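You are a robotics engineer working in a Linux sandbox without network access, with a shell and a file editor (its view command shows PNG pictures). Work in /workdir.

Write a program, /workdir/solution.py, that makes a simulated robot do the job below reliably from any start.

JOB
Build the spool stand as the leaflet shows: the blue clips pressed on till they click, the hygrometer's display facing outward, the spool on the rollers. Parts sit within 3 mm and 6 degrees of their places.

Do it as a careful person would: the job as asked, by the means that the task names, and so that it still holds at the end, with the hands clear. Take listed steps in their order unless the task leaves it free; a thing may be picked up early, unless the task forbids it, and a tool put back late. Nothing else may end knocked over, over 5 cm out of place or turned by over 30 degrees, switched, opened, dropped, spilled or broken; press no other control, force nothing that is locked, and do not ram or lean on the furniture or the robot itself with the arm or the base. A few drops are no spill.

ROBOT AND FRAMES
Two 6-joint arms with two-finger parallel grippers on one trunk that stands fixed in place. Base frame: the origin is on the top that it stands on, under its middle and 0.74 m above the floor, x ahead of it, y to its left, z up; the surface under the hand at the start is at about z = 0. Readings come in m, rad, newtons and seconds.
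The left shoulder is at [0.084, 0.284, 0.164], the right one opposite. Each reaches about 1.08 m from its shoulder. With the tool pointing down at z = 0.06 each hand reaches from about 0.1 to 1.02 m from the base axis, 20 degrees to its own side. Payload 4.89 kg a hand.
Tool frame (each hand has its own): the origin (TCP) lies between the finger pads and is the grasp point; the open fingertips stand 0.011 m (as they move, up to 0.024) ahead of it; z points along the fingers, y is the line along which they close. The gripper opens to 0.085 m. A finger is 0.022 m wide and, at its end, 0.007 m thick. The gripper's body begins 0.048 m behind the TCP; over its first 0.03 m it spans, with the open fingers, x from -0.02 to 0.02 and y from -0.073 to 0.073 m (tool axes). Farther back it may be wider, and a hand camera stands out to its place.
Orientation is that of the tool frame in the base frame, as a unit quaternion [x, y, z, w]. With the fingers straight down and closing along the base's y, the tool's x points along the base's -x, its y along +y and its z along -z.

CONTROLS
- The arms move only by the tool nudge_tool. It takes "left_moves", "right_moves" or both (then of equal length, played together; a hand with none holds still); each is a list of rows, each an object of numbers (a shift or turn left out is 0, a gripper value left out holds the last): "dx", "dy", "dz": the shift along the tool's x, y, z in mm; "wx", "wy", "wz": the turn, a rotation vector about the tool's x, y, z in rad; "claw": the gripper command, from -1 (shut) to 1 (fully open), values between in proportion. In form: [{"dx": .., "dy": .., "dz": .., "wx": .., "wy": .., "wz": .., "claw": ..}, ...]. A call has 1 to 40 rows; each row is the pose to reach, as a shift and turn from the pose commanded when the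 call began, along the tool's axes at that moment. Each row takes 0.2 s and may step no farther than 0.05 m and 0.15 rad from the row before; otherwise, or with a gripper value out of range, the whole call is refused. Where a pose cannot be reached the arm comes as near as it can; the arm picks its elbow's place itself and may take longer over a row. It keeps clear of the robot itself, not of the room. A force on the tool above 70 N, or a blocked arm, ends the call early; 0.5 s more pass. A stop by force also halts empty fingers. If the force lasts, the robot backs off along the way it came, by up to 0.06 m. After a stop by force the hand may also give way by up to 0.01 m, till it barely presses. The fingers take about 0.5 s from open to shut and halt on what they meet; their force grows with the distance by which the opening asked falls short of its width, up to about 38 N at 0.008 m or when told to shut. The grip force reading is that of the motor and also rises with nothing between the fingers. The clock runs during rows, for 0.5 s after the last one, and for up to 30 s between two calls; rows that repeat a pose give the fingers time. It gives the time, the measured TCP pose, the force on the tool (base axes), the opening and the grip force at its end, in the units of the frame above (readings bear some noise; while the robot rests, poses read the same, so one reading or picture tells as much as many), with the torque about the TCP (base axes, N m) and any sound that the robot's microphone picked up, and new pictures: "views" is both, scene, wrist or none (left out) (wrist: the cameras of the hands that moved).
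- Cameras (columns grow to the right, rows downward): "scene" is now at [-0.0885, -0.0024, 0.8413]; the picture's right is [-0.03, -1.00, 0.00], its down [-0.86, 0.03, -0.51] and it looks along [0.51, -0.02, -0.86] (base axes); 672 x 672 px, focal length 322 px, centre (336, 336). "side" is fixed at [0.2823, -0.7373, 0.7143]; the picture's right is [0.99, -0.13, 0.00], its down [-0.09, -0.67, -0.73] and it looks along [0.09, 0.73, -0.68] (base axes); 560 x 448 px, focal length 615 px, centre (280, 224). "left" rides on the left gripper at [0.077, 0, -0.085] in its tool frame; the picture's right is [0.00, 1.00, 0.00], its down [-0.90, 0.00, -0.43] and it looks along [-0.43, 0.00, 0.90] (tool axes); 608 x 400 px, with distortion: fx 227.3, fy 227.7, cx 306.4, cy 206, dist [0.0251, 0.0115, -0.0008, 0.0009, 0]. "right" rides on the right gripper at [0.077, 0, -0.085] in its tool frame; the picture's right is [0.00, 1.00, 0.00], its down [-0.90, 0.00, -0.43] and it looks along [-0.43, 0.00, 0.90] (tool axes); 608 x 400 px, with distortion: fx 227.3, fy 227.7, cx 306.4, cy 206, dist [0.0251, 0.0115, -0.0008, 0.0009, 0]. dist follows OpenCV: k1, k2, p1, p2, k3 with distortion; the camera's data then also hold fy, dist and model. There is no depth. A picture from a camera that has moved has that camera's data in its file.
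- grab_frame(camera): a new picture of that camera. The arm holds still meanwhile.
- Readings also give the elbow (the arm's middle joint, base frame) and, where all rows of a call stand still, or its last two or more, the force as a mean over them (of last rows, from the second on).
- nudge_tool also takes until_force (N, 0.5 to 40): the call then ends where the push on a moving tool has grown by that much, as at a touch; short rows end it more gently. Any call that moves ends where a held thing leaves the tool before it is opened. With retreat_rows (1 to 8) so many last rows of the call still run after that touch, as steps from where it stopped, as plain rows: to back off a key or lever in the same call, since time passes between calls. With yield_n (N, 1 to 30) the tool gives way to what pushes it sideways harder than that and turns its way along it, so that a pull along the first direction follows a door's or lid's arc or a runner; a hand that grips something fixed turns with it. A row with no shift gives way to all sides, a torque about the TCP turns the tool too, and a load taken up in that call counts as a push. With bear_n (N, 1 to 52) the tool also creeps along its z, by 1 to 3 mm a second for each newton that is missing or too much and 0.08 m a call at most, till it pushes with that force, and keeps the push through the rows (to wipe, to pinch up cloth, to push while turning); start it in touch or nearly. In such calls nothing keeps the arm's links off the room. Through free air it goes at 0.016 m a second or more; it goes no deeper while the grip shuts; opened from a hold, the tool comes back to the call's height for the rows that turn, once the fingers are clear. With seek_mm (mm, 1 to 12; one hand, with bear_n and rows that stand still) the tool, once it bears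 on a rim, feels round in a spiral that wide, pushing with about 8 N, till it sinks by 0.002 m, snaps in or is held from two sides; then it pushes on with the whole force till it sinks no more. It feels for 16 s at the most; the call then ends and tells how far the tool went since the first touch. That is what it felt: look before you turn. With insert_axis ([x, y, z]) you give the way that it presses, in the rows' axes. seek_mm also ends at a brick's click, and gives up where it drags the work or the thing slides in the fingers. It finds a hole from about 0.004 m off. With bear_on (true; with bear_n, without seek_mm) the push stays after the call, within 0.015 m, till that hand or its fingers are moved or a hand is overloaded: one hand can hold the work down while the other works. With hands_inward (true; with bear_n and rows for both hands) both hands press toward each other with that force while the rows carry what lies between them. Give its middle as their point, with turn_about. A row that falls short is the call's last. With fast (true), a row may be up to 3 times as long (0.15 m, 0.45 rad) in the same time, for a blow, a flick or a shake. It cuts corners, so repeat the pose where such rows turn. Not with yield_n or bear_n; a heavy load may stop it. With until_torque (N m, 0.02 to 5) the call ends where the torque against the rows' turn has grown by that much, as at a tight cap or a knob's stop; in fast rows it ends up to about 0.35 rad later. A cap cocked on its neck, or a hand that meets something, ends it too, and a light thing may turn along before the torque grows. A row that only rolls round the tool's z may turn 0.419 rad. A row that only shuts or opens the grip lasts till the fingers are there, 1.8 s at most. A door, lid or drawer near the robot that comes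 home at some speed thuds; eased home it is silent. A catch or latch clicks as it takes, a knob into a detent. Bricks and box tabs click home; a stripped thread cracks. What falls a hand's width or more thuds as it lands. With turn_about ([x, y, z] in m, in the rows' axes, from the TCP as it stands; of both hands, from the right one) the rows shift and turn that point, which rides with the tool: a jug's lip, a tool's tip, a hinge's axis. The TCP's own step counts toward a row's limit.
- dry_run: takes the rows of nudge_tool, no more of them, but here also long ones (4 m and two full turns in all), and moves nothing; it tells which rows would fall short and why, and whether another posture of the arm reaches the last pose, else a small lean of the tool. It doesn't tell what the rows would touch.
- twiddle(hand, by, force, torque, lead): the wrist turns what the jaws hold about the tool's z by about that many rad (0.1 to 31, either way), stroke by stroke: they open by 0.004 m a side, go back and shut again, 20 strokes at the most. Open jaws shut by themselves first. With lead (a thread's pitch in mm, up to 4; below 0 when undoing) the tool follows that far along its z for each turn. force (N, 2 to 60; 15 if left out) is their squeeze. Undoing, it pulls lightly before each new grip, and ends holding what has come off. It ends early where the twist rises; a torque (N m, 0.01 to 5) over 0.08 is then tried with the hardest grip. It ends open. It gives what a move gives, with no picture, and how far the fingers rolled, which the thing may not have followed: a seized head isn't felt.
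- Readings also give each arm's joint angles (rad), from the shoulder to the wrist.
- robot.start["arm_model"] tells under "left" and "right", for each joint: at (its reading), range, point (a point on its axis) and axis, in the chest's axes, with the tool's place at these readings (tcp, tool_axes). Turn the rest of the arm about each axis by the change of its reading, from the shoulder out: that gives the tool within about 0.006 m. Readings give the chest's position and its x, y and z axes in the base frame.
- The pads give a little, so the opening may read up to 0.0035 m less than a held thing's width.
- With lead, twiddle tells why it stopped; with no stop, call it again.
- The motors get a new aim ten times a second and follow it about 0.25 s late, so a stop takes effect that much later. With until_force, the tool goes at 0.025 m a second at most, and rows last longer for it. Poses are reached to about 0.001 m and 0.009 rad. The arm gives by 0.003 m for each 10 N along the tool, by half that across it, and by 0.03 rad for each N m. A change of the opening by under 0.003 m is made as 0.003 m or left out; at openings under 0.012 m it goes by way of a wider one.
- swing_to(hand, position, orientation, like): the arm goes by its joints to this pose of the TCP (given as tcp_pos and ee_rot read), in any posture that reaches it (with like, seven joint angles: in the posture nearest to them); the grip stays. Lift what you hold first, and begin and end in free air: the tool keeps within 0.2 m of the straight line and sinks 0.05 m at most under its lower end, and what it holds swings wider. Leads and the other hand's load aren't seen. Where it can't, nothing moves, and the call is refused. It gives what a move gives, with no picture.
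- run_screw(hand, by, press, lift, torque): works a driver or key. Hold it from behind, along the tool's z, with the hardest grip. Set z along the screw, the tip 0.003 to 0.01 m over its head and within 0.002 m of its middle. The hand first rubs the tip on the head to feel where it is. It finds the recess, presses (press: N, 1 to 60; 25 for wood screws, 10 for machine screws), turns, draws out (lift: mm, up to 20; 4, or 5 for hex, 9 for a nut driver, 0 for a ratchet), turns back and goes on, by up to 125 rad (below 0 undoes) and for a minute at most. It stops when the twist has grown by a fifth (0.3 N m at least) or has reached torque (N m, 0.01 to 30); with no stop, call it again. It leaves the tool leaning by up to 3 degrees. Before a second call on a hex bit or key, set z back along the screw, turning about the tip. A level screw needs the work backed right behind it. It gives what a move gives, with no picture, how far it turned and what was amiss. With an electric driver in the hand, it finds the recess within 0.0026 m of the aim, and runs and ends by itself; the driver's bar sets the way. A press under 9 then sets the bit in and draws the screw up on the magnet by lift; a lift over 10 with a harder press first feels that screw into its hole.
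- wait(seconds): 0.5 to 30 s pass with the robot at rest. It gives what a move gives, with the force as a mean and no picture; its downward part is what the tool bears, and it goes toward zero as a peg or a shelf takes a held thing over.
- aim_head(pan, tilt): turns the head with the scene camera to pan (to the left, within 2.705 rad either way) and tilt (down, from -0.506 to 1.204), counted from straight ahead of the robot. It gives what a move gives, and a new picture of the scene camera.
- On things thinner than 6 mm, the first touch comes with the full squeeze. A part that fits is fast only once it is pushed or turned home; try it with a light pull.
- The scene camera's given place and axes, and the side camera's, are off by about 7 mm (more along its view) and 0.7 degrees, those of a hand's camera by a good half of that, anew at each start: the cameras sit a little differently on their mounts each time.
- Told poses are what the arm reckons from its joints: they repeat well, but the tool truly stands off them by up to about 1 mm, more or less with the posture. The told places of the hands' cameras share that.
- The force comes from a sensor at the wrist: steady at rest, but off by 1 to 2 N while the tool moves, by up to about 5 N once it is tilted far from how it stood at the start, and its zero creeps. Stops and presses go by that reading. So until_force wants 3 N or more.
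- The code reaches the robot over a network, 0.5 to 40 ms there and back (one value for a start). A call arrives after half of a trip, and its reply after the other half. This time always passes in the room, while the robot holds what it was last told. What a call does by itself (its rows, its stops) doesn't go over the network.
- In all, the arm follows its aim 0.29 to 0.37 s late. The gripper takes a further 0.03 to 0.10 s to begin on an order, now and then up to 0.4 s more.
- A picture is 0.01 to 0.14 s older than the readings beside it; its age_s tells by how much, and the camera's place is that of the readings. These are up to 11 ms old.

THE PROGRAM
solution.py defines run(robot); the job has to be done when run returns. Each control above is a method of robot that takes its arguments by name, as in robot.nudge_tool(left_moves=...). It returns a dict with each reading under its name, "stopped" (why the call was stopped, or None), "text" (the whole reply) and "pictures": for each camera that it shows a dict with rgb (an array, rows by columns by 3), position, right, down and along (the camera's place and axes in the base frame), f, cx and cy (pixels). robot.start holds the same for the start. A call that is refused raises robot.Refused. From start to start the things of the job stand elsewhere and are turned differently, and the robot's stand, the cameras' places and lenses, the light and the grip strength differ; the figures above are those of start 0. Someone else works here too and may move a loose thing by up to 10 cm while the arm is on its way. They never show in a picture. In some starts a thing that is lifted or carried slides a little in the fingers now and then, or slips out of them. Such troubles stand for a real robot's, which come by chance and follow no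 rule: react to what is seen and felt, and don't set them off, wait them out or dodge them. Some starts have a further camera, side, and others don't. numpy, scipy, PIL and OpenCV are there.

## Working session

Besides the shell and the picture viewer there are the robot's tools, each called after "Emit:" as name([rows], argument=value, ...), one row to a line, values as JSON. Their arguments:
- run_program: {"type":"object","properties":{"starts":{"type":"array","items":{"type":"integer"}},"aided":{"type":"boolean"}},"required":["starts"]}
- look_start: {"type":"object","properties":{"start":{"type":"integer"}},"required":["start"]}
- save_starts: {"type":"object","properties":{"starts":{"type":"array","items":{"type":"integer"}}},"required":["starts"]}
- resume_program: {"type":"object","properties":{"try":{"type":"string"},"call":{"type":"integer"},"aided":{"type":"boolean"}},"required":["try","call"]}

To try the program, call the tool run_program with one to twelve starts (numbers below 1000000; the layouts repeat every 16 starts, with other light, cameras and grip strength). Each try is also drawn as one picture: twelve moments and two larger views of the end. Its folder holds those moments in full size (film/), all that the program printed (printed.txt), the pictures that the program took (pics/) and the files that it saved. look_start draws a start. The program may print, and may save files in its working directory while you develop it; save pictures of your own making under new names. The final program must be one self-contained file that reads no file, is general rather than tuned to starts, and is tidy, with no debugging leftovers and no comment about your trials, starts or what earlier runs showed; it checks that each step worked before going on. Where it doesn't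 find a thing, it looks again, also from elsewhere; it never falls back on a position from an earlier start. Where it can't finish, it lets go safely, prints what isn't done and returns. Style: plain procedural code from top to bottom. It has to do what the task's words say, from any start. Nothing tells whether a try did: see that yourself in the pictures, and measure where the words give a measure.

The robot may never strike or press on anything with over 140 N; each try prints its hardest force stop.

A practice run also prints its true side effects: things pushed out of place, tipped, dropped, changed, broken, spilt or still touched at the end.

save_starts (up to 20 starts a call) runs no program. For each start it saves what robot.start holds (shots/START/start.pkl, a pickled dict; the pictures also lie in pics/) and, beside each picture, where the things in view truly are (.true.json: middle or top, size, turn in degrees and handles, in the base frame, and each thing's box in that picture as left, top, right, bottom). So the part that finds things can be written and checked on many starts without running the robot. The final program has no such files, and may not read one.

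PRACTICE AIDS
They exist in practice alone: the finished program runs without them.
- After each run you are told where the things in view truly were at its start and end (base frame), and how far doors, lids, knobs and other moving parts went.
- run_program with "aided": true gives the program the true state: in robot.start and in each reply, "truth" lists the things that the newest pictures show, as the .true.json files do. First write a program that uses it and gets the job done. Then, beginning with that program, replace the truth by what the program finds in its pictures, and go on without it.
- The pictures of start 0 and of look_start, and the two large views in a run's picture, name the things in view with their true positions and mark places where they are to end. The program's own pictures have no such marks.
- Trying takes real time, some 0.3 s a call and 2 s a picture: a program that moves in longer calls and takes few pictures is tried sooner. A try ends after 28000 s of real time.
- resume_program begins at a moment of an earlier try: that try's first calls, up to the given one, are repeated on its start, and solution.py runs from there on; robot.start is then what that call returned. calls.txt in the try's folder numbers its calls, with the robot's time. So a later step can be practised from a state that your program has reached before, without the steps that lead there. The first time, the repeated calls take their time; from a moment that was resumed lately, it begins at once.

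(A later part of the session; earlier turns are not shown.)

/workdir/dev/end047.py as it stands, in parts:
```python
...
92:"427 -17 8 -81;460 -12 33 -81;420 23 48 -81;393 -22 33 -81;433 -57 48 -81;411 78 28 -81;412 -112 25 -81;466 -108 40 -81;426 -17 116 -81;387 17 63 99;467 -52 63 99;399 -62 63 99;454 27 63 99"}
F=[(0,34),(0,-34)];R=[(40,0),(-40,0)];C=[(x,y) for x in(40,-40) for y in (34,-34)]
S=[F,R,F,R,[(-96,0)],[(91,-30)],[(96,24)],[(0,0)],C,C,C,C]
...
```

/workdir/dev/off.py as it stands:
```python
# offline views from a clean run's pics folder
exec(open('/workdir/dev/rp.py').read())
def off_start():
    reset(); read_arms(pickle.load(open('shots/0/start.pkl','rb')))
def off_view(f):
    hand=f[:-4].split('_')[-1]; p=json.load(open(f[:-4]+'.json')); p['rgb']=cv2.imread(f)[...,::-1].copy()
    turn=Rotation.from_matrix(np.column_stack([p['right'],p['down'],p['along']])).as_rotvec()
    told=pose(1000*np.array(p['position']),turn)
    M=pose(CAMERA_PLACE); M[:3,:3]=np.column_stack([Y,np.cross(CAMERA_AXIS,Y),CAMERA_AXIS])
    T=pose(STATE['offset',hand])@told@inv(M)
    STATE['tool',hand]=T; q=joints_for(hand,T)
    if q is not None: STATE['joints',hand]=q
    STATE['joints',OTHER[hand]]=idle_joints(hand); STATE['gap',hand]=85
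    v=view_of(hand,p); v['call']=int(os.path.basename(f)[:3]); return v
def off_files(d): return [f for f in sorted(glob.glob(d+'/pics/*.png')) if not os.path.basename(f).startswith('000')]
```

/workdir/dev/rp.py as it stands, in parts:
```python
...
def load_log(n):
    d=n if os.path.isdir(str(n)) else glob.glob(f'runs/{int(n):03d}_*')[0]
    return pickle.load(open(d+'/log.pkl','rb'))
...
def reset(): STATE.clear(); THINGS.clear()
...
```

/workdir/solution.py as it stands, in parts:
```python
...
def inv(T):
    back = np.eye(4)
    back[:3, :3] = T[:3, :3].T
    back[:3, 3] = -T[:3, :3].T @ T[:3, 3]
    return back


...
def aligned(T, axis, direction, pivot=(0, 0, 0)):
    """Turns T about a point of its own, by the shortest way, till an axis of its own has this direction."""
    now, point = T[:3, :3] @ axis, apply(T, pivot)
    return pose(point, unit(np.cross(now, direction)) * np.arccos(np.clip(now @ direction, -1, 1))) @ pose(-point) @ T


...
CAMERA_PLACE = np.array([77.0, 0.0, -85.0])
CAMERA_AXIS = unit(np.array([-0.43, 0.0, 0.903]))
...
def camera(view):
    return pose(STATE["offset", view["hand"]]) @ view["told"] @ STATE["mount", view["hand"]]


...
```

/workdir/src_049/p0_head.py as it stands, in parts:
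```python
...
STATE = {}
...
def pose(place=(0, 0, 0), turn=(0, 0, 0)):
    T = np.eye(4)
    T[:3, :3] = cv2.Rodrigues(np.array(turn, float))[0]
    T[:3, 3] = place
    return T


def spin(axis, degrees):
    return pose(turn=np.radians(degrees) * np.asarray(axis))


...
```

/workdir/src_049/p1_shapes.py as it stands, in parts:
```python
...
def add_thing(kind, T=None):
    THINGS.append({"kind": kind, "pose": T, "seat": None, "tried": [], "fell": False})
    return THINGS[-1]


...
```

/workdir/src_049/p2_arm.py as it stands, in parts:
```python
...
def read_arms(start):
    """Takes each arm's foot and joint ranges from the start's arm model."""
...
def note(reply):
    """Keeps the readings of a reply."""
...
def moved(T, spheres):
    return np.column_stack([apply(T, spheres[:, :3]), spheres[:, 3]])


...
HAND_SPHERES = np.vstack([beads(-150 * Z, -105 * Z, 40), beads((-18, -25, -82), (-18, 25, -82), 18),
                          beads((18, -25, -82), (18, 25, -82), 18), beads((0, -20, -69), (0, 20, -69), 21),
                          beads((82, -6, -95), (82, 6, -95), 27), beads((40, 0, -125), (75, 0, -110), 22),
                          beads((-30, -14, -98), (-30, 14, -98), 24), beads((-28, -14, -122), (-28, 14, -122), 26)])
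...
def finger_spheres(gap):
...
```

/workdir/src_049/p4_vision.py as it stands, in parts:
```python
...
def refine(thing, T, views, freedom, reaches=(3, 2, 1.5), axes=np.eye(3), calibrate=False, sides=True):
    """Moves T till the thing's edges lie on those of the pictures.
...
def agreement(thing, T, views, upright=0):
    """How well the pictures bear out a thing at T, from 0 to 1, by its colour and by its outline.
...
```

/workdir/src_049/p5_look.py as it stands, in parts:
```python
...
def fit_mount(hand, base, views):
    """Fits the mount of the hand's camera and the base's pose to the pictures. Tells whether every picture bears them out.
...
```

Emit:
run_program(starts=[130,131,132,133,134,135,136,137,138,139,140,141])

```text
start 130: the program ran to its end; ended at 1108 s after 583 calls; force stops 0; side effects: none; picture: runs/054_start130/film.png
truly, at the start (base frame, m): stand base middle [0.253, -0.057, 0.008], turned 164.0 degrees; orange side frame middle [0.421, 0.152, 0.033], turned -91.0 degrees; white roller middle [0.352, 0.192, 0.026], turned -91.0 degrees; orange side frame middle [0.467, 0.151, 0.033], turned -91.0 degrees; white roller middle [0.35, 0.112, 0.026], turned -91.0 degrees; green desiccant pod middle [0.317, -0.217, 0.022], turned -108.0 degrees; black hygrometer middle [0.153, -0.18, 0.019], turned 58.0 degrees; yellow filament eye middle [0.244, -0.387, 0.04], turned -108.0 degrees; small sample spool middle [0.422, -0.35, 0.084], turned -98.0 degrees; blue axle clip middle [0.093, 0.054, 0.006], turned 114.0 degrees; blue axle clip middle [0.424, 0.288, 0.006], turned -142.0 degrees; blue axle clip middle [0.195, 0.261, 0.006], turned -54.0 degrees; blue axle clip middle [0.19, 0.082, 0.006], turned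 33.0 degrees; leaflet middle [0.617, 0.005, 0.133], turned -88.0 degrees; parts board middle [0.369, 0.153, 0.009], turned -91.0 degrees; spool rest middle [0.422, -0.348, 0.01], turned -98.0 degrees
truly, at the end (base frame, m): stand base middle [0.252, -0.058, 0.008], turned 164.0 degrees; orange side frame middle [0.243, -0.091, 0.033], turned 164.0 degrees; white roller middle [0.291, -0.068, 0.048], turned 164.0 degrees; orange side frame middle [0.261, -0.025, 0.033], turned 164.0 degrees; white roller middle [0.213, -0.046, 0.048], turned 164.0 degrees; green desiccant pod middle [0.345, -0.084, 0.028], turned 164.0 degrees; black hygrometer middle [0.172, -0.004, 0.025], turned 164.0 degrees; yellow filament eye middle [0.153, -0.055, 0.04], turned -15.0 degrees; small sample spool middle [0.252, -0.059, 0.116], turned -16.0 degrees; blue axle clip middle [0.281, -0.101, 0.063], turned -15.0 degrees; blue axle clip middle [0.3, -0.036, 0.063], turned -16.0 degrees; blue axle clip middle [0.223, -0.014, 0.063], turned -16.0 degrees; blue axle clip middle [0.204, -0.08, 0.063], turned -16.0 degrees; new hot end middle [0.337, 0.92, 0.029], turned -90.0 degrees; spare part rest middle [0.34, 0.92, 0.011], turned -90.0 degrees
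Trying again: the pod left the fingers
The spool stand is built.

start 131: the program ran to its end; ended at 985 s after 538 calls; force stops 0; side effects: none; picture: runs/054_start131/film.png
truly, at the start (base frame, m): stand base middle [0.341, 0.009, 0.008], turned -85.0 degrees; orange side frame middle [0.417, 0.255, 0.033], turned -90.0 degrees; white roller middle [0.347, 0.294, 0.026], turned -90.0 degrees; orange side frame middle [0.463, 0.255, 0.033], turned -90.0 degrees; white roller middle [0.347, 0.214, 0.026], turned -90.0 degrees; green desiccant pod middle [0.229, -0.101, 0.022], turned 122.0 degrees; black hygrometer middle [0.274, -0.334, 0.019], turned 146.0 degrees; yellow filament eye middle [0.333, -0.248, 0.04], turned -108.0 degrees; small sample spool middle [0.45, -0.285, 0.084], turned -124.0 degrees; blue axle clip middle [0.18, 0.131, 0.006], turned -33.0 degrees; blue axle clip middle [0.561, 0.255, 0.006], turned -74.0 degrees; blue axle clip middle [0.248, 0.06, 0.006], turned -82.0 degrees; blue axle clip middle [0.471, 0.05, 0.006], turned 7.0 degrees; leaflet middle [0.637, -0.035, 0.133], turned -92.0 degrees; spool rest middle [0.452, -0.283, 0.01], turned -124.0 degrees; parts board middle [0.365, 0.255, 0.009], turned -90.0 degrees
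truly, at the end (base frame, m): stand base middle [0.341, 0.009, 0.008], turned -85.0 degrees; orange side frame middle [0.375, 0.012, 0.033], turned -85.0 degrees; white roller middle [0.339, 0.05, 0.048], turned -86.0 degrees; orange side frame middle [0.307, 0.007, 0.033], turned -86.0 degrees; white roller middle [0.345, -0.031, 0.048], turned -86.0 degrees; green desiccant pod middle [0.333, 0.105, 0.028], turned 95.0 degrees; black hygrometer middle [0.318, -0.084, 0.025], turned -85.0 degrees; yellow filament eye middle [0.373, -0.085, 0.04], turned -85.0 degrees; small sample spool middle [0.341, 0.009, 0.116], turned -85.0 degrees; blue axle clip middle [0.372, 0.052, 0.063], turned -85.0 degrees; blue axle clip middle [0.31, -0.033, 0.063], turned -85.0 degrees; blue axle clip middle [0.378, -0.028, 0.063], turned 95.0 degrees; blue axle clip middle [0.304, 0.046, 0.063], turned 94.0 degrees
The spool stand is built.

start 132: the program ran to its end; ended at 1137 s after 583 calls; force stops 0; side effects: none; picture: runs/054_start132/film.png
truly, at the start (base frame, m): stand base middle [0.359, -0.039, 0.008], turned 179.0 degrees; orange side frame middle [0.391, 0.193, 0.033], turned -88.0 degrees; white roller middle [0.32, 0.229, 0.026], turned -88.0 degrees; orange side frame middle [0.437, 0.195, 0.033], turned -88.0 degrees; white roller middle [0.323, 0.149, 0.026], turned -88.0 degrees; green desiccant pod middle [0.255, -0.261, 0.022], turned 64.0 degrees; black hygrometer middle [0.264, -0.14, 0.019], turned -178.0 degrees; yellow filament eye middle [0.274, -0.445, 0.04], turned -94.0 degrees; small sample spool middle [0.427, -0.359, 0.084], turned -70.0 degrees; blue axle clip middle [0.232, 0.044, 0.006], turned 58.0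 degrees; blue axle clip middle [0.111, 0.095, 0.006], turned 73.0 degrees; blue axle clip middle [0.109, 0.035, 0.006], turned 59.0 degrees; blue axle clip middle [0.427, 0.349, 0.006], turned -134.0 degrees; leaflet middle [0.627, -0.109, 0.133], turned -98.0 degrees; spool rest middle [0.427, -0.358, 0.01], turned -70.0 degrees; parts board middle [0.34, 0.19, 0.009], turned -88.0 degrees
truly, at the end (base frame, m): stand base middle [0.359, -0.039, 0.008], turned 179.0 degrees; orange side frame middle [0.359, -0.073, 0.033], turned 179.0 degrees; white roller middle [0.4, -0.04, 0.048], turned 180.0 degrees; orange side frame middle [0.36, -0.005, 0.033], turned 179.0 degrees; white roller middle [0.319, -0.039, 0.048], turned 180.0 degrees; green desiccant pod middle [0.455, -0.04, 0.028], turned -1.0 degrees; black hygrometer middle [0.269, -0.008, 0.025], turned 179.0 degrees; yellow filament eye middle [0.263, -0.062, 0.04], turned -1.0 degrees; small sample spool middle [0.359, -0.04, 0.116], turned 0.0 degrees; blue axle clip middle [0.319, -0.073, 0.063], turned -1.0 degrees; blue axle clip middle [0.32, -0.005, 0.063], turned -1.0 degrees; blue axle clip middle [0.399, -0.074, 0.063], turned 0.0 degrees; blue axle clip middle [0.4, -0.006, 0.063], turned -1.0 degrees
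Trying again: the frame left the fingers
The spool stand is built.

start 133: the program ran to its end; ended at 1146 s after 614 calls; force stops 0; side effects: none; picture: runs/054_start133/film.png
truly, at the start (base frame, m): stand base middle [0.401, -0.092, 0.008], turned -142.0 degrees; orange side frame middle [0.417, 0.205, 0.033], turned -90.0 degrees; white roller middle [0.347, 0.244, 0.026], turned -90.0 degrees; orange side frame middle [0.463, 0.205, 0.033], turned -90.0 degrees; white roller middle [0.347, 0.164, 0.026], turned -90.0 degrees; green desiccant pod middle [0.21, -0.132, 0.022], turned 119.0 degrees; black hygrometer middle [0.301, -0.401, 0.019], turned -80.0 degrees; yellow filament eye middle [0.179, -0.321, 0.04], turned -111.0 degrees; small sample spool middle [0.393, -0.325, 0.084], turned -69.0 degrees; blue axle clip middle [0.497, 0.185, 0.006], turned -27.0 degrees; blue axle clip middle [0.166, 0.13, 0.006], turned 54.0 degrees; blue axle clip middle [0.254, 0.35, 0.006], turned -90.0 degrees; blue axle clip middle [0.073, 0.245, 0.006], turned -150.0 degrees; leaflet middle [0.663, -0.084, 0.133], turned -90.0 degrees; parts board middle [0.365, 0.205, 0.009], turned -90.0 degrees; spool rest middle [0.392, -0.323, 0.01], turned -69.0 degrees
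truly, at the end (base frame, m): stand base middle [0.401, -0.091, 0.008], turned -142.0 degrees; orange side frame middle [0.422, -0.118, 0.033], turned -143.0 degrees; white roller middle [0.433, -0.067, 0.048], turned 38.0 degrees; orange side frame middle [0.38, -0.065, 0.033], turned -142.0 degrees; white roller middle [0.369, -0.116, 0.048], turned -142.0 degrees; green desiccant pod middle [0.477, -0.033, 0.028], turned -142.0 degrees; black hygrometer middle [0.311, -0.123, 0.025], turned -142.0 degrees; yellow filament eye middle [0.34, -0.168, 0.04], turned -142.0 degrees; small sample spool middle [0.401, -0.092, 0.116], turned 38.0 degrees; blue axle clip middle [0.39, -0.143, 0.063], turned 38.0 degrees; blue axle clip middle [0.453, -0.094, 0.063], turned 37.0 degrees; blue axle clip middle [0.412, -0.04, 0.063], turned 38.0 degrees; blue axle clip middle [0.348, -0.089, 0.063], turned 38.0 degrees; spare part rest middle [0.34, 0.97, 0.011], turned -90.0 degrees
Trying again: the roller is not where it was
The spool stand is built.

start 134: the program ran to its end; ended at 1207 s after 619 calls; force stops 0; side effects: none; picture: runs/054_start134/film.png
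truly, at the start (base frame, m): stand base middle [0.389, -0.082, 0.008], turned -179.0 degrees; orange side frame middle [0.407, 0.12, 0.033], turned -90.0 degrees; white roller middle [0.337, 0.159, 0.026], turned -90.0 degrees; orange side frame middle [0.453, 0.12, 0.033], turned -90.0 degrees; white roller middle [0.337, 0.079, 0.026], turned -90.0 degrees; green desiccant pod middle [0.167, -0.306, 0.022], turned 91.0 degrees; black hygrometer middle [0.389, -0.205, 0.019], turned -172.0 degrees; yellow filament eye middle [0.277, -0.498, 0.04], turned -91.0 degrees; small sample spool middle [0.337, -0.354, 0.084], turned -80.0 degrees; blue axle clip middle [0.5, 0.031, 0.006], turned -129.0 degrees; blue axle clip middle [0.13, 0.187, 0.006], turned 43.0 degrees; blue axle clip middle [0.13, 0.283, 0.006], turned -25.0 degrees; blue axle clip middle [0.629, 0.118, 0.006], turned -171.0 degrees; leaflet middle [0.644, -0.131, 0.133], turned -85.0 degrees; parts board middle [0.355, 0.12, 0.009], turned -90.0 degrees; spool rest middle [0.337, -0.352, 0.01], turned -80.0 degrees
truly, at the end (base frame, m): stand base middle [0.39, -0.081, 0.008], turned -179.0 degrees; orange side frame middle [0.391, -0.116, 0.033], turned -178.0 degrees; orange side frame middle [0.389, -0.048, 0.033], turned -178.0 degrees; white roller middle [0.349, -0.083, 0.048], turned -179.0 degrees; green desiccant pod middle [0.486, -0.079, 0.028], turned 2.0 degrees; black hygrometer middle [0.298, -0.054, 0.025], turned -178.0 degrees; yellow filament eye middle [0.294, -0.108, 0.04], turned 1.0 degrees; small sample spool middle [0.39, -0.081, 0.116], turned 2.0 degrees; blue axle clip middle [0.429, -0.047, 0.063], turned -178.0 degrees; blue axle clip middle [0.351, -0.117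, 0.063], turned -179.0 degrees; guide rest middle [0.277, -0.498, 0.007], turned -91.0 degrees
Trying again: the part met nothing in its place
Trying again: the part met nothing in its place
The spool stand is built.

start 135: the program ran to its end; ended at 1248 s after 660 calls; force stops 0; side effects: none; picture: runs/054_start135/film.png
truly, at the start (base frame, m): stand base middle [0.337, -0.044, 0.008], turned -166.0 degrees; orange side frame middle [0.416, 0.226, 0.033], turned -95.0 degrees; white roller middle [0.35, 0.272, 0.026], turned -95.0 degrees; orange side frame middle [0.462, 0.222, 0.033], turned -95.0 degrees; white roller middle [0.342, 0.192, 0.026], turned -95.0 degrees; green desiccant pod middle [0.162, -0.248, 0.022], turned 128.0 degrees; black hygrometer middle [0.476, -0.3, 0.019], turned -124.0 degrees; yellow filament eye middle [0.239, -0.436, 0.04], turned -105.0 degrees; small sample spool middle [0.367, -0.287, 0.084], turned -116.0 degrees; blue axle clip middle [0.324, 0.085, 0.006], turned 141.0 degrees; blue axle clip middle [0.164, 0.013, 0.006], turned 38.0 degrees; blue axle clip middle [0.181, -0.125, 0.006], turned 81.0 degrees; blue axle clip middle [0.475, -0.188, 0.006], turned -89.0 degrees; leaflet middle [0.646, -0.089, 0.133], turned -94.0 degrees; spool rest middle [0.368, -0.285, 0.01], turned -116.0 degrees; parts board middle [0.364, 0.231, 0.009], turned -95.0 degrees
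truly, at the end (base frame, m): stand base middle [0.337, -0.044, 0.008], turned -166.0 degrees; orange side frame middle [0.345, -0.077, 0.033], turned -166.0 degrees; white roller middle [0.377, -0.035, 0.048], turned -166.0 degrees; orange side frame middle [0.329, -0.011, 0.033], turned -166.0 degrees; white roller middle [0.298, -0.053, 0.048], turned -166.0 degrees; green desiccant pod middle [0.431, -0.021, 0.028], turned -166.0 degrees; black hygrometer middle [0.242, -0.037, 0.025], turned -166.0 degrees; yellow filament eye middle [0.25, -0.09, 0.04], turned 14.0 degrees; small sample spool middle [0.337, -0.044, 0.116], turned -166.0 degrees; blue axle clip middle [0.368, -0.002, 0.063], turned 14.0 degrees; blue axle clip middle [0.384, -0.068, 0.063], turned 13.0 degrees; blue axle clip middle [0.306, -0.087, 0.063], turned 14.0 degrees; blue axle clip middle [0.29, -0.021, 0.063], turned 13.0 degrees
Trying again: the roller is not where it was
Trying again: the clip has slid in the fingers
The spool stand is built.

start 136: the program ran to its end; ended at 1014 s after 561 calls; force stops 0; side effects: none; picture: runs/054_start136/film.png
truly, at the start (base frame, m): stand base middle [0.361, -0.083, 0.008], turned -147.0 degrees; orange side frame middle [0.388, 0.213, 0.033], turned -91.0 degrees; white roller middle [0.318, 0.253, 0.026], turned -91.0 degrees; orange side frame middle [0.434, 0.212, 0.033], turned -91.0 degrees; white roller middle [0.317, 0.173, 0.026], turned -91.0 degrees; green desiccant pod middle [0.262, -0.309, 0.022], turned -153.0 degrees; black hygrometer middle [0.424, -0.437, 0.019], turned 9.0 degrees; yellow filament eye middle [0.234, -0.46, 0.04], turned -69.0 degrees; small sample spool middle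 [0.446, -0.315, 0.084], turned -79.0 degrees; blue axle clip middle [0.513, 0.146, 0.006], turned 16.0 degrees; blue axle clip middle [0.139, 0.142, 0.006], turned 117.0 degrees; blue axle clip middle [0.282, 0.368, 0.006], turned -111.0 degrees; blue axle clip middle [0.148, -0.03, 0.006], turned -38.0 degrees; leaflet middle [0.639, -0.099, 0.133], turned -91.0 degrees; spool rest middle [0.445, -0.313, 0.01], turned -79.0 degrees; parts board middle [0.336, 0.214, 0.009], turned -91.0 degrees
truly, at the end (base frame, m): stand base middle [0.361, -0.083, 0.008], turned -147.0 degrees; orange side frame middle [0.379, -0.111, 0.033], turned -147.0 degrees; white roller middle [0.395, -0.061, 0.048], turned -148.0 degrees; orange side frame middle [0.343, -0.054, 0.033], turned -147.0 degrees; white roller middle [0.327, -0.104, 0.048], turned -148.0 degrees; green desiccant pod middle [0.442, -0.031, 0.028], turned -148.0 degrees; black hygrometer middle [0.268, -0.107, 0.025], turned -147.0 degrees; yellow filament eye middle [0.293, -0.155, 0.04], turned 33.0 degrees; small sample spool middle [0.361, -0.083, 0.116], turned 32.0 degrees; blue axle clip middle [0.413, -0.09, 0.063], turned 33.0 degrees; blue axle clip middle [0.309, -0.076, 0.063], turned 32.0 degrees; blue axle clip middle [0.376, -0.033, 0.063], turned -147.0 degrees; blue axle clip middle [0.345, -0.133, 0.063], turned 33.0 degrees; new hot end middle [0.338, 0.97, 0.029], turned -90.0 degrees; spare part rest middle [0.34, 0.97, 0.011], turned -90.0 degrees; guide rest middle [0.234, -0.46, 0.007], turned -69.0 degrees
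The spool stand is built.

start 137: the program ran to its end; ended at 992 s after 540 calls; force stops 0; side effects: none; picture: runs/054_start137/film.png
truly, at the start (base frame, m): stand base middle [0.38, -0.045, 0.008], turned 146.0 degrees; orange side frame middle [0.417, 0.205, 0.033], turned -90.0 degrees; white roller middle [0.347, 0.244, 0.026], turned -90.0 degrees; orange side frame middle [0.463, 0.205, 0.033], turned -90.0 degrees; white roller middle [0.347, 0.164, 0.026], turned -90.0 degrees; green desiccant pod middle [0.178, -0.18, 0.022], turned -53.0 degrees; black hygrometer middle [0.348, -0.294, 0.019], turned -32.0 degrees; yellow filament eye middle [0.23, -0.381, 0.04], turned -54.0 degrees; small sample spool middle [0.451, -0.315, 0.084], turned -106.0 degrees; blue axle clip middle [0.594, 0.094, 0.006], turned 128.0 degrees; blue axle clip middle [0.13, 0.198, 0.006], turned 74.0 degrees; blue axle clip middle [0.098, 0.026, 0.006], turned 65.0 degrees; blue axle clip middle [0.179, -0.03, 0.006], turned 58.0 degrees; leaflet middle [0.642, -0.18, 0.133], turned -87.0 degrees; spool rest middle [0.452, -0.314, 0.01], turned -106.0 degrees; parts board middle [0.365, 0.205, 0.009], turned -90.0 degrees
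truly, at the end (base frame, m): stand base middle [0.381, -0.045, 0.008], turned 146.0 degrees; orange side frame middle [0.362, -0.073, 0.033], turned -34.0 degrees; white roller middle [0.415, -0.067, 0.048], turned -34.0 degrees; orange side frame middle [0.4, -0.017, 0.033], turned -34.0 degrees; white roller middle [0.347, -0.022, 0.048], turned -34.0 degrees; green desiccant pod middle [0.46, -0.098, 0.028], turned -34.0 degrees; black hygrometer middle [0.322, 0.031, 0.025], turned 146.0 degrees; yellow filament eye middle [0.287, -0.011, 0.04], turned -34.0 degrees; small sample spool middle [0.381, -0.044, 0.116], turned -34.0 degrees; blue axle clip middle [0.433, -0.039, 0.063], turned -34.0 degrees; blue axle clip middle [0.366, 0.006, 0.063], turned -34.0 degrees; blue axle clip middle [0.395, -0.095, 0.063], turned -34.0 degrees; blue axle clip middle [0.329, -0.051, 0.063], turned -34.0 degrees
The spool stand is built.

start 138: the program ran to its end; ended at 879 s after 481 calls; force stops 0; side effects: none; picture: runs/054_start138/film.png
truly, at the start (base frame, m): stand base middle [0.27, -0.11, 0.008], turned -168.0 degrees; orange side frame middle [0.389, 0.245, 0.033], turned -94.0 degrees; white roller middle [0.321, 0.289, 0.026], turned -94.0 degrees; orange side frame middle [0.435, 0.242, 0.033], turned -94.0 degrees; white roller middle [0.316, 0.209, 0.026], turned -94.0 degrees; green desiccant pod middle [0.204, -0.243, 0.022], turned 44.0 degrees; black hygrometer middle [0.2, -0.365, 0.019], turned 161.0 degrees; yellow filament eye middle [0.319, -0.325, 0.04], turned -61.0 degrees; small sample spool middle [0.429, -0.281, 0.084], turned -111.0 degrees; blue axle clip middle [0.283, 0.083, 0.006], turned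 156.0 degrees; blue axle clip middle [0.349, 0.078, 0.006], turned 96.0 degrees; blue axle clip middle [0.196, 0.027, 0.006], turned 66.0 degrees; blue axle clip middle [0.471, 0.102, 0.006], turned 125.0 degrees; leaflet middle [0.643, 0.002, 0.133], turned -89.0 degrees; parts board middle [0.337, 0.249, 0.009], turned -94.0 degrees; spool rest middle [0.429, -0.279, 0.01], turned -111.0 degrees
truly, at the end (base frame, m): stand base middle [0.27, -0.111, 0.008], turned -168.0 degrees; orange side frame middle [0.277, -0.144, 0.033], turned -168.0 degrees; white roller middle [0.309, -0.101, 0.048], turned -168.0 degrees; orange side frame middle [0.263, -0.077, 0.033], turned -168.0 degrees; white roller middle [0.23, -0.118, 0.048], turned -168.0 degrees; green desiccant pod middle [0.364, -0.09, 0.028], turned 12.0 degrees; black hygrometer middle [0.175, -0.1, 0.025], turned -168.0 degrees; yellow filament eye middle [0.182, -0.155, 0.04], turned 12.0 degrees; small sample spool middle [0.27, -0.112, 0.116], turned 12.0 degrees; blue axle clip middle [0.224, -0.086, 0.063], turned 12.0 degrees; blue axle clip middle [0.316, -0.135, 0.063], turned 12.0 degrees; blue axle clip middle [0.238, -0.152, 0.063], turned 12.0 degrees; blue axle clip middle [0.302, -0.069, 0.063], turned -168.0 degrees
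The spool stand is built.

start 139: the program ran to its end; ended at 1300 s after 685 calls; force stops 0; side effects: none; picture: runs/054_start139/film.png
truly, at the start (base frame, m): stand base middle [0.249, -0.104, 0.008], turned -19.0 degrees; orange side frame middle [0.425, 0.232, 0.033], turned -90.0 degrees; white roller middle [0.355, 0.271, 0.026], turned -90.0 degrees; orange side frame middle [0.471, 0.232, 0.033], turned -90.0 degrees; white roller middle [0.355, 0.191, 0.026], turned -90.0 degrees; green desiccant pod middle [0.194, 0.071, 0.022], turned 20.0 degrees; black hygrometer middle [0.312, -0.246, 0.019], turned 41.0 degrees; yellow filament eye middle [0.214, -0.385, 0.04], turned -59.0 degrees; small sample spool middle [0.467, -0.334, 0.084], turned -81.0 degrees; blue axle clip middle [0.072, 0.061, 0.006], turned 103.0 degrees; blue axle clip middle [0.447, 0.055, 0.006], turned -13.0 degrees; blue axle clip middle [0.237, 0.159, 0.006], turned -89.0 degrees; blue axle clip middle [0.62, 0.173, 0.006], turned -103.0 degrees; leaflet middle [0.643, -0.077, 0.133], turned -90.0 degrees; parts board middle [0.373, 0.232, 0.009], turned -90.0 degrees; spool rest middle [0.467, -0.332, 0.01], turned -81.0 degrees
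truly, at the end (base frame, m): stand base middle [0.249, -0.104, 0.008], turned -19.0 degrees; orange side frame middle [0.261, -0.072, 0.033], turned 161.0 degrees; white roller middle [0.211, -0.09, 0.048], turned 161.0 degrees; orange side frame middle [0.238, -0.136, 0.033], turned 161.0 degrees; white roller middle [0.288, -0.117, 0.048], turned 161.0 degrees; green desiccant pod middle [0.158, -0.072, 0.028], turned -19.0 degrees; black hygrometer middle [0.326, -0.161, 0.025], turned -19.0 degrees; yellow filament eye middle [0.348, -0.112, 0.04], turned -19.0 degrees; small sample spool middle [0.249, -0.104, 0.116], turned -19.0 degrees; blue axle clip middle [0.223, -0.059, 0.063], turned -19.0 degrees; blue axle clip middle [0.298, -0.085, 0.063], turned -19.0 degrees; blue axle clip middle [0.276, -0.149, 0.063], turned -19.0 degrees; blue axle clip middle [0.2, -0.123, 0.063], turned -18.0 degrees
Trying again: the clip left the fingers
Trying again: the clip has slid in the fingers
Trying again: the clip left the fingers
The spool stand is built.

start 140: the program ran to its end; ended at 1255 s after 691 calls; force stops 0; side effects: none; picture: runs/054_start140/film.png
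truly, at the start (base frame, m): stand base middle [0.427, -0.017, 0.008], turned -81.0 degrees; orange side frame middle [0.438, 0.238, 0.033], turned -88.0 degrees; white roller middle [0.366, 0.275, 0.026], turned -88.0 degrees; orange side frame middle [0.484, 0.24, 0.033], turned -88.0 degrees; white roller middle [0.369, 0.195, 0.026], turned -88.0 degrees; green desiccant pod middle [0.417, -0.403, 0.022], turned 134.0 degrees; black hygrometer middle [0.236, -0.131, 0.019], turned -78.0 degrees; yellow filament eye middle [0.232, -0.313, 0.04], turned -129.0 degrees; small sample spool middle [0.453, -0.244, 0.084], turned -111.0 degrees; blue axle clip middle [0.306, 0.391, 0.006], turned -104.0 degrees; blue axle clip middle [0.318, 0.043, 0.006], turned -85.0 degrees; blue axle clip middle [0.196, 0.107, 0.006], turned 14.0 degrees; blue axle clip middle [0.237, -0.051, 0.006], turned -160.0 degrees; leaflet middle [0.641, 0.084, 0.133], turned -83.0 degrees; spool rest middle [0.454, -0.242, 0.01], turned -111.0 degrees; parts board middle [0.386, 0.236, 0.009], turned -88.0 degrees
truly, at the end (base frame, m): stand base middle [0.404, -0.038, 0.008], turned -80.0 degrees; orange side frame middle [0.438, -0.032, 0.033], turned -80.0 degrees; white roller middle [0.398, 0.002, 0.048], turned -80.0 degrees; orange side frame middle [0.371, -0.044, 0.033], turned -80.0 degrees; white roller middle [0.411, -0.078, 0.048], turned -80.0 degrees; green desiccant pod middle [0.388, 0.057, 0.028], turned -80.0 degrees; black hygrometer middle [0.39, -0.132, 0.025], turned -80.0 degrees; yellow filament eye middle [0.444, -0.128, 0.04], turned -80.0 degrees; small sample spool middle [0.404, -0.038, 0.116], turned -80.0 degrees; blue axle clip middle [0.364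, -0.004, 0.063], turned -80.0 degrees; blue axle clip middle [0.445, -0.071, 0.063], turned 100.0 degrees; blue axle clip middle [0.378, -0.083, 0.063], turned 100.0 degrees; blue axle clip middle [0.431, 0.007, 0.063], turned 100.0 degrees; spare part rest middle [0.34, 1.02, 0.011], turned -90.0 degrees
Trying again: the clip is not seen in its place
Trying again: the clip did not click
Trying again: the clip left the fingers
Trying again: the clip is not where it was
Trying again: the clip is not where it was
The spool stand is built.

start 141: the program ran to its end; ended at 1222 s after 612 calls; force stops 0; side effects: none; picture: runs/054_start141/film.png
truly, at the start (base frame, m): stand base middle [0.336, -0.035, 0.008], turned -9.0 degrees; orange side frame middle [0.417, 0.205, 0.033], turned -90.0 degrees; white roller middle [0.347, 0.244, 0.026], turned -90.0 degrees; orange side frame middle [0.463, 0.205, 0.033], turned -90.0 degrees; white roller middle [0.347, 0.164, 0.026], turned -90.0 degrees; green desiccant pod middle [0.27, -0.21, 0.022], turned 50.0 degrees; black hygrometer middle [0.131, -0.174, 0.019], turned 66.0 degrees; yellow filament eye middle [0.29, -0.432, 0.04], turned -64.0 degrees; small sample spool middle [0.457, -0.287, 0.084], turned -107.0 degrees; blue axle clip middle [0.326, 0.386, 0.006], turned -161.0 degrees; blue axle clip middle [0.16, 0.04, 0.006], turned -174.0 degrees; blue axle clip middle [0.259, 0.381, 0.006], turned 158.0 degrees; blue axle clip middle [0.338, -0.215, 0.006], turned -97.0 degrees; leaflet middle [0.642, -0.165, 0.133], turned -85.0 degrees; spool rest middle [0.458, -0.285, 0.01], turned -107.0 degrees; parts board middle [0.365, 0.205, 0.009], turned -90.0 degrees
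truly, at the end (base frame, m): stand base middle [0.337, -0.035, 0.008], turned -9.0 degrees; orange side frame middle [0.343, -0.001, 0.033], turned 171.0 degrees; white roller middle [0.297, -0.028, 0.048], turned 171.0 degrees; orange side frame middle [0.332, -0.068, 0.033], turned 171.0 degrees; white roller middle [0.377, -0.041, 0.048], turned 171.0 degrees; green desiccant pod middle [0.243, -0.019, 0.028], turned -9.0 degrees; black hygrometer middle [0.422, -0.079, 0.025], turned -9.0 degrees; yellow filament eye middle [0.436, -0.026, 0.04], turned -9.0 degrees; small sample spool middle [0.337, -0.035, 0.116], turned -9.0 degrees; blue axle clip middle [0.293, -0.062, 0.063], turned -9.0 degrees; blue axle clip middle [0.303, 0.005, 0.063], turned 171.0 degrees; blue axle clip middle [0.372, -0.075, 0.063], turned -9.0 degrees; blue axle clip middle [0.382, -0.007, 0.063], turned -9.0 degrees; new hot end middle [0.338, 0.97, 0.029], turned -90.0 degrees; spare part rest middle [0.34, 0.97, 0.011], turned -90.0 degrees
The spool stand is built.
```

```bash
cd /workdir; python3 - <<'E'
import cv2,glob,numpy as np
ims=[]
for s in (134,140):
    f=sorted(x for x in glob.glob(f'runs/054_start{s}/pics/*.png') if '000_' not in x)
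    for x in f[-4:]:
        im=cv2.imread(x)[::-1,::-1][70:330,174:434]; im=cv2.resize(im,(340,340),interpolation=cv2.INTER_CUBIC); cv2.putText(im,f'{s} '+x.split('/')[-1],(5,18),0,0.5,(0,255,0),1); ims.append(im)
cv2.imwrite('pics/a.png',np.vstack([np.hstack(ims[:4]),np.hstack(ims[4:])]))
E
```

```text
(no output)
```

View /workdir/pics/a.png

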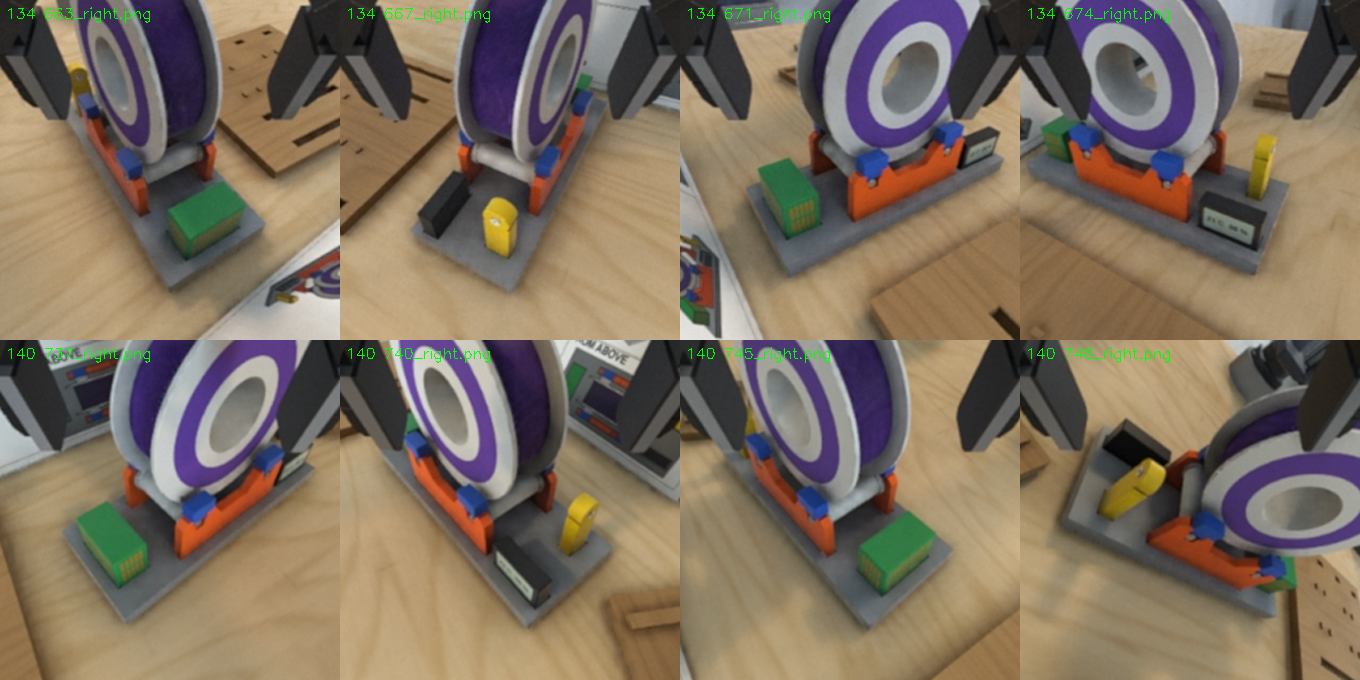

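```bash
cd /workdir && cat > /tmp/g.py <<'E'
exec(open('/workdir/dev/off.py').read())
off_start(); F=off_files('runs/054_start140')
V=[off_view(f) for f in F[:10]]
base=add_thing('base',pose((427,-17,0))@spin(Z,-81))
for hand,fs in (('right',F[10:16]),('left',F[16:22])): print(fit_mount(hand,base,[off_view(f) for f in fs]),end=' ')
A=base['pose']; B=pose((404,-38,0))@spin(Z,-80); o=[]
for f in F[22:]:
    v=off_view(f); a,b=(agreement(base,refine(base,T,[v],(1,1,.01,.01,.01,.5)),[v]) for T in (A,B))
    if max(a,b)>0.3: o.append(f"{v['call']}{v['hand'][0]}:{'A' if a>b else 'B'}{max(a,b):.1f}")
print(' '.join(o))
E
python3 /tmp/g.py
```

```text
False False 106r:B1.0 110r:B0.8 113r:B0.9 117r:B0.9 120r:B0.9 123r:B0.8 127r:B0.9 130r:B0.9 140l:B0.8 143l:B0.9 146l:B0.8 149l:B0.6 153l:B0.8 156l:B0.8 161l:B0.9 164l:B0.7 176l:B0.5 186l:B0.8 190l:B0.4 209l:B0.4 219l:B0.4 222l:B0.4 225l:B0.7 228l:B0.6 232l:B0.6 234l:B0.7 239l:B0.5 248l:B0.4 251l:B0.5 255l:B0.6 261l:B0.6 263l:B0.3 269l:B0.6 278l:B0.4 281l:B0.6 284l:B0.6 288l:B0.5 296r:B0.7 298r:B0.5 312r:B0.6 316r:B0.7 340l:B0.4 349l:B0.4 356l:B0.5 359l:B0.5 362l:B0.5 365l:B0.5 384l:B0.6 387l:B0.7 391l:B0.5 393l:B0.4 398l:B0.5 405l:B0.4 408l:B0.5 445l:B0.4 448l:B0.6 490l:B0.8 493l:B0.8 500r:B0.3 502r:B0.3 511r:B0.6 514r:B0.5 517r:B0.7 520r:B0.8 527r:B0.8 530r:B0.8 534r:B0.4 566r:B0.8 570r:B0.4 593l:B0.4 596l:B0.6 628r:B0.4 636r:B0.5 644r:B0.5 651r:B0.4 653r:B0.6 658r:B0.5 670r:B0.3 690r:B0.6 698r:B0.4 702r:B0.6 705r:B0.4 710r:B0.8 714r:B0.4 730r:B0.3 734r:B0.5 737r:B0.4 740r:B0.4 745r:B0.4
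```

```bash
cd /workdir && cat > /tmp/g.py <<'E'
exec(open('/workdir/dev/off.py').read())
off_start(); F=off_files('runs/054_start140')
V=[off_view(f) for f in F[:17]]
base=add_thing('base'); A=pose((427,-17,0))@spin(Z,-81); B=pose((404,-38,0))@spin(Z,-80)
for f,v in list(zip(F,V))[7:]:
    T=camera(v)@inv(aligned(pose(CAMERA_PLACE),Z,CAMERA_AXIS))
    print(v['call'],v['hand'],'camera z',round(camera(v)[2,3]),'start %.2f end %.2f'%tuple(agreement(base,U,[v]) for U in (A,B)))
E
python3 /tmp/g.py; cat > /tmp/m.py <<'E'
import re
s=open('/workdir/dev/end047.py').read()
D={
130:"252 -58 8 164;243 -91 33 164;291 -68 48 164;261 -25 33 164;213 -46 48 164;345 -84 28 164;172 -4 25 164;153 -55 40 -15;252 -59 116 -16;281 -101 63 -15;300 -36 63 -16;223 -14 63 -16;204 -80 63 -16",
131:"341 9 8 -85;375 12 33 -85;339 50 48 -86;307 7 33 -86;345 -31 48 -86;333 105 28 95;318 -84 25 -85;373 -85 40 -85;341 9 116 -85;372 52 63 -85;310 -33 63 -85;378 -28 63 95;304 46 63 94",
132:"359 -39 8 179;359 -73 33 179;400 -40 48 180;360 -5 33 179;319 -39 48 180;455 -40 28 -1;269 -8 25 179;263 -62 40 -1;359 -40 116 0;319 -73 63 -1;320 -5 63 -1;399 -74 63 0;400 -6 63 -1",
133:"401 -91 8 -142;422 -118 33 -143;433 -67 48 38;380 -65 33 -142;369 -116 48 -142;477 -33 28 -142;311 -123 25 -142;340 -168 40 -142;401 -92 116 38;390 -143 63 38;453 -94 63 37;412 -40 63 38;348 -89 63 38",
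134:"390 -81 8 -179;391 -116 33 -178;349 -83 48 -179;389 -48 33 -178;349 -83 48 -179;486 -79 28 2;298 -54 25 -178;294 -108 40 1;390 -81 116 2;429 -47 63 -178;351 -117 63 -179",
135:"337 -44 8 -166;345 -77 33 -166;377 -35 48 -166;329 -11 33 -166;298 -53 48 -166;431 -21 28 -166;242 -37 25 -166;250 -90 40 14;337 -44 116 -166;368 -2 63 14;384 -68 63 13;306 -87 63 14;290 -21 63 13",
136:"361 -83 8 -147;379 -111 33 -147;395 -61 48 -148;343 -54 33 -147;327 -104 48 -148;442 -31 28 -148;268 -107 25 -147;293 -155 40 33;361 -83 116 32;413 -90 63 33;309 -76 63 32;376 -33 63 -147;345 -133 63 33",
137:"381 -45 8 146;362 -73 33 -34;415 -67 48 -34;400 -17 33 -34;347 -22 48 -34;460 -98 28 -34;322 31 25 146;287 -11 40 -34;381 -44 116 -34;433 -39 63 -34;366 6 63 -34;395 -95 63 -34;329 -51 63 -34",
138:"270 -111 8 -168;277 -144 33 -168;309 -101 48 -168;263 -77 33 -168;230 -118 48 -168;364 -90 28 12;175 -100 25 -168;182 -155 40 12;270 -112 116 12;224 -86 63 12;316 -135 63 12;238 -152 63 12;302 -69 63 -168",
139:"249 -104 8 -19;261 -72 33 161;211 -90 48 161;238 -136 33 161;288 -117 48 161;158 -72 28 -19;326 -161 25 -19;348 -112 40 -19;249 -104 116 -19;223 -59 63 -19;298 -85 63 -19;276 -149 63 -19;200 -123 63 -18",
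140:"404 -38 8 -80;438 -32 33 -80;398 2 48 -80;371 -44 33 -80;411 -78 48 -80;388 57 28 -80;390 -132 25 -80;444 -128 40 -80;404 -38 116 -80;364 -4 63 -80;445 -71 63 100;378 -83 63 100;431 7 63 100",
141:"337 -35 8 -9;343 -1 33 171;297 -28 48 171;332 -68 33 171;377 -41 48 171;243 -19 28 -9;422 -79 25 -9;436 -26 40 -9;337 -35 116 -9;293 -62 63 -9;303 5 63 171;372 -75 63 -9;382 -7 63 -9"}
import numpy as np
exec(s[s.index('F=[(0,34)'):])
E
python3 /tmp/m.py; cmp solution.py runs/054_start140/solution.py && echo "solution.py is the tested file"; grep -n "#" solution.py | grep -v "# ----" | cut -c1-170
```

```text
39 right camera z 384 start 0.96 end 0.08
42 right camera z 385 start 0.92 end 0.12
48 right camera z 385 start 0.95 end 0.03
52 right camera z 192 start 0.87 end 0.08
55 right camera z 192 start 0.94 end 0.05
59 right camera z 192 start 0.87 end 0.06
62 right camera z 138 start 0.01 end 0.85
65 right camera z 138 start 0.03 end 0.84
71 right camera z 139 start 0.08 end 0.80
80 left camera z 385 start 0.00 end 0.50
130 worst mm 1.2 worst deg 1.0 display deg 0.0
131 worst mm 1.9 worst deg 1.0 display deg 0.0
132 worst mm 1.1 worst deg 1.0 display deg 0.0
133 worst mm 1.2 worst deg 1.0 display deg 0.0
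134 worst mm 1.6 worst deg 1.0 display deg 1.0
135 worst mm 1.4 worst deg 1.0 display deg 0.0
136 worst mm 1.0 worst deg 1.0 display deg 0.0
137 worst mm 1.1 worst deg 0.0 display deg 0.0
138 worst mm 1.7 worst deg 0.0 display deg 0.0
139 worst mm 1.2 worst deg 1.0 display deg 0.0
140 worst mm 1.1 worst deg 0.0 display deg 0.0
141 worst mm 1.3 worst deg 0.0 display deg 0.0
solution.py is the tested file
228:# The leaflet's steps: a kind of part, its place on the base, and how far above that place it meets the rim if it misses.
306:        STATE["range", hand][2, 0], STATE["range", hand][4] = 0.2, (0.22, np.pi - 0.22)  # No straight elbow or wrist.
893:    facing = 0.5 if kind["colour"] == "black" else 0.25  # Seen aslant, black faces mirror their surroundings.
1276:# How far the fingertips reach past the point that the pads cover, and how far their middle lies beside it.
1485:    # A part can slide by as much as it reaches in between the fingers.
1537:    # The wrist sticks at very small turns, so it comes to its pose from a larger one.
1552:    # Parts slide downward, so there is no telling which way one went that has been turned over. It needs a new grasp.
1575:        # The spool has no narrow seat to miss: it is on the rollers at the touch, however far it has slid.
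```

```bash
cd /workdir && cat > /tmp/h.py <<'E'
exec(open('/workdir/dev/rp.py').read())
for d in ('runs/046_start73','runs/038_start55'):
    L=load_log(d); reset(); read_arms(L[0][2]); n=0; low=[]; fmax=0
    for name,kw,r in L[1:]:
        if name=='grab_frame': n+=1
        if name=='nudge_tool':
            if 10<=n<16 and 'right_moves' in kw:
                for m in kw['right_moves']:
                    T=STATE['tool','right']@pose([m[k] for k in('dx','dy','dz')],[m[k] for k in('wx','wy','wz')])
                    s=moved(T,np.vstack([finger_spheres(85),HAND_SPHERES])); low.append((s[:,2]-s[:,3]).min())
                fmax=max(fmax,np.linalg.norm(r['right_force']))
            note(r)
        if n>=16: break
    print(d,'lowest point of hand mm',round(min(low),1),'(base top 16)','largest force N',round(fmax,1))
E
python3 /tmp/h.py
```

```text
runs/046_start73 lowest point of hand mm 58.5 (base top 16) largest force N 2.8Traceback (most recent call last):
  File "/tmp/h.py", line 3, in <module>
    L=load_log(d); reset(); read_arms(L[0][2]); n=0; low=[]; fmax=0
  File "<string>", line 7, in load_log
FileNotFoundError: [Errno 2] No such file or directory: 'runs/038_start55/log.pkl'
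```

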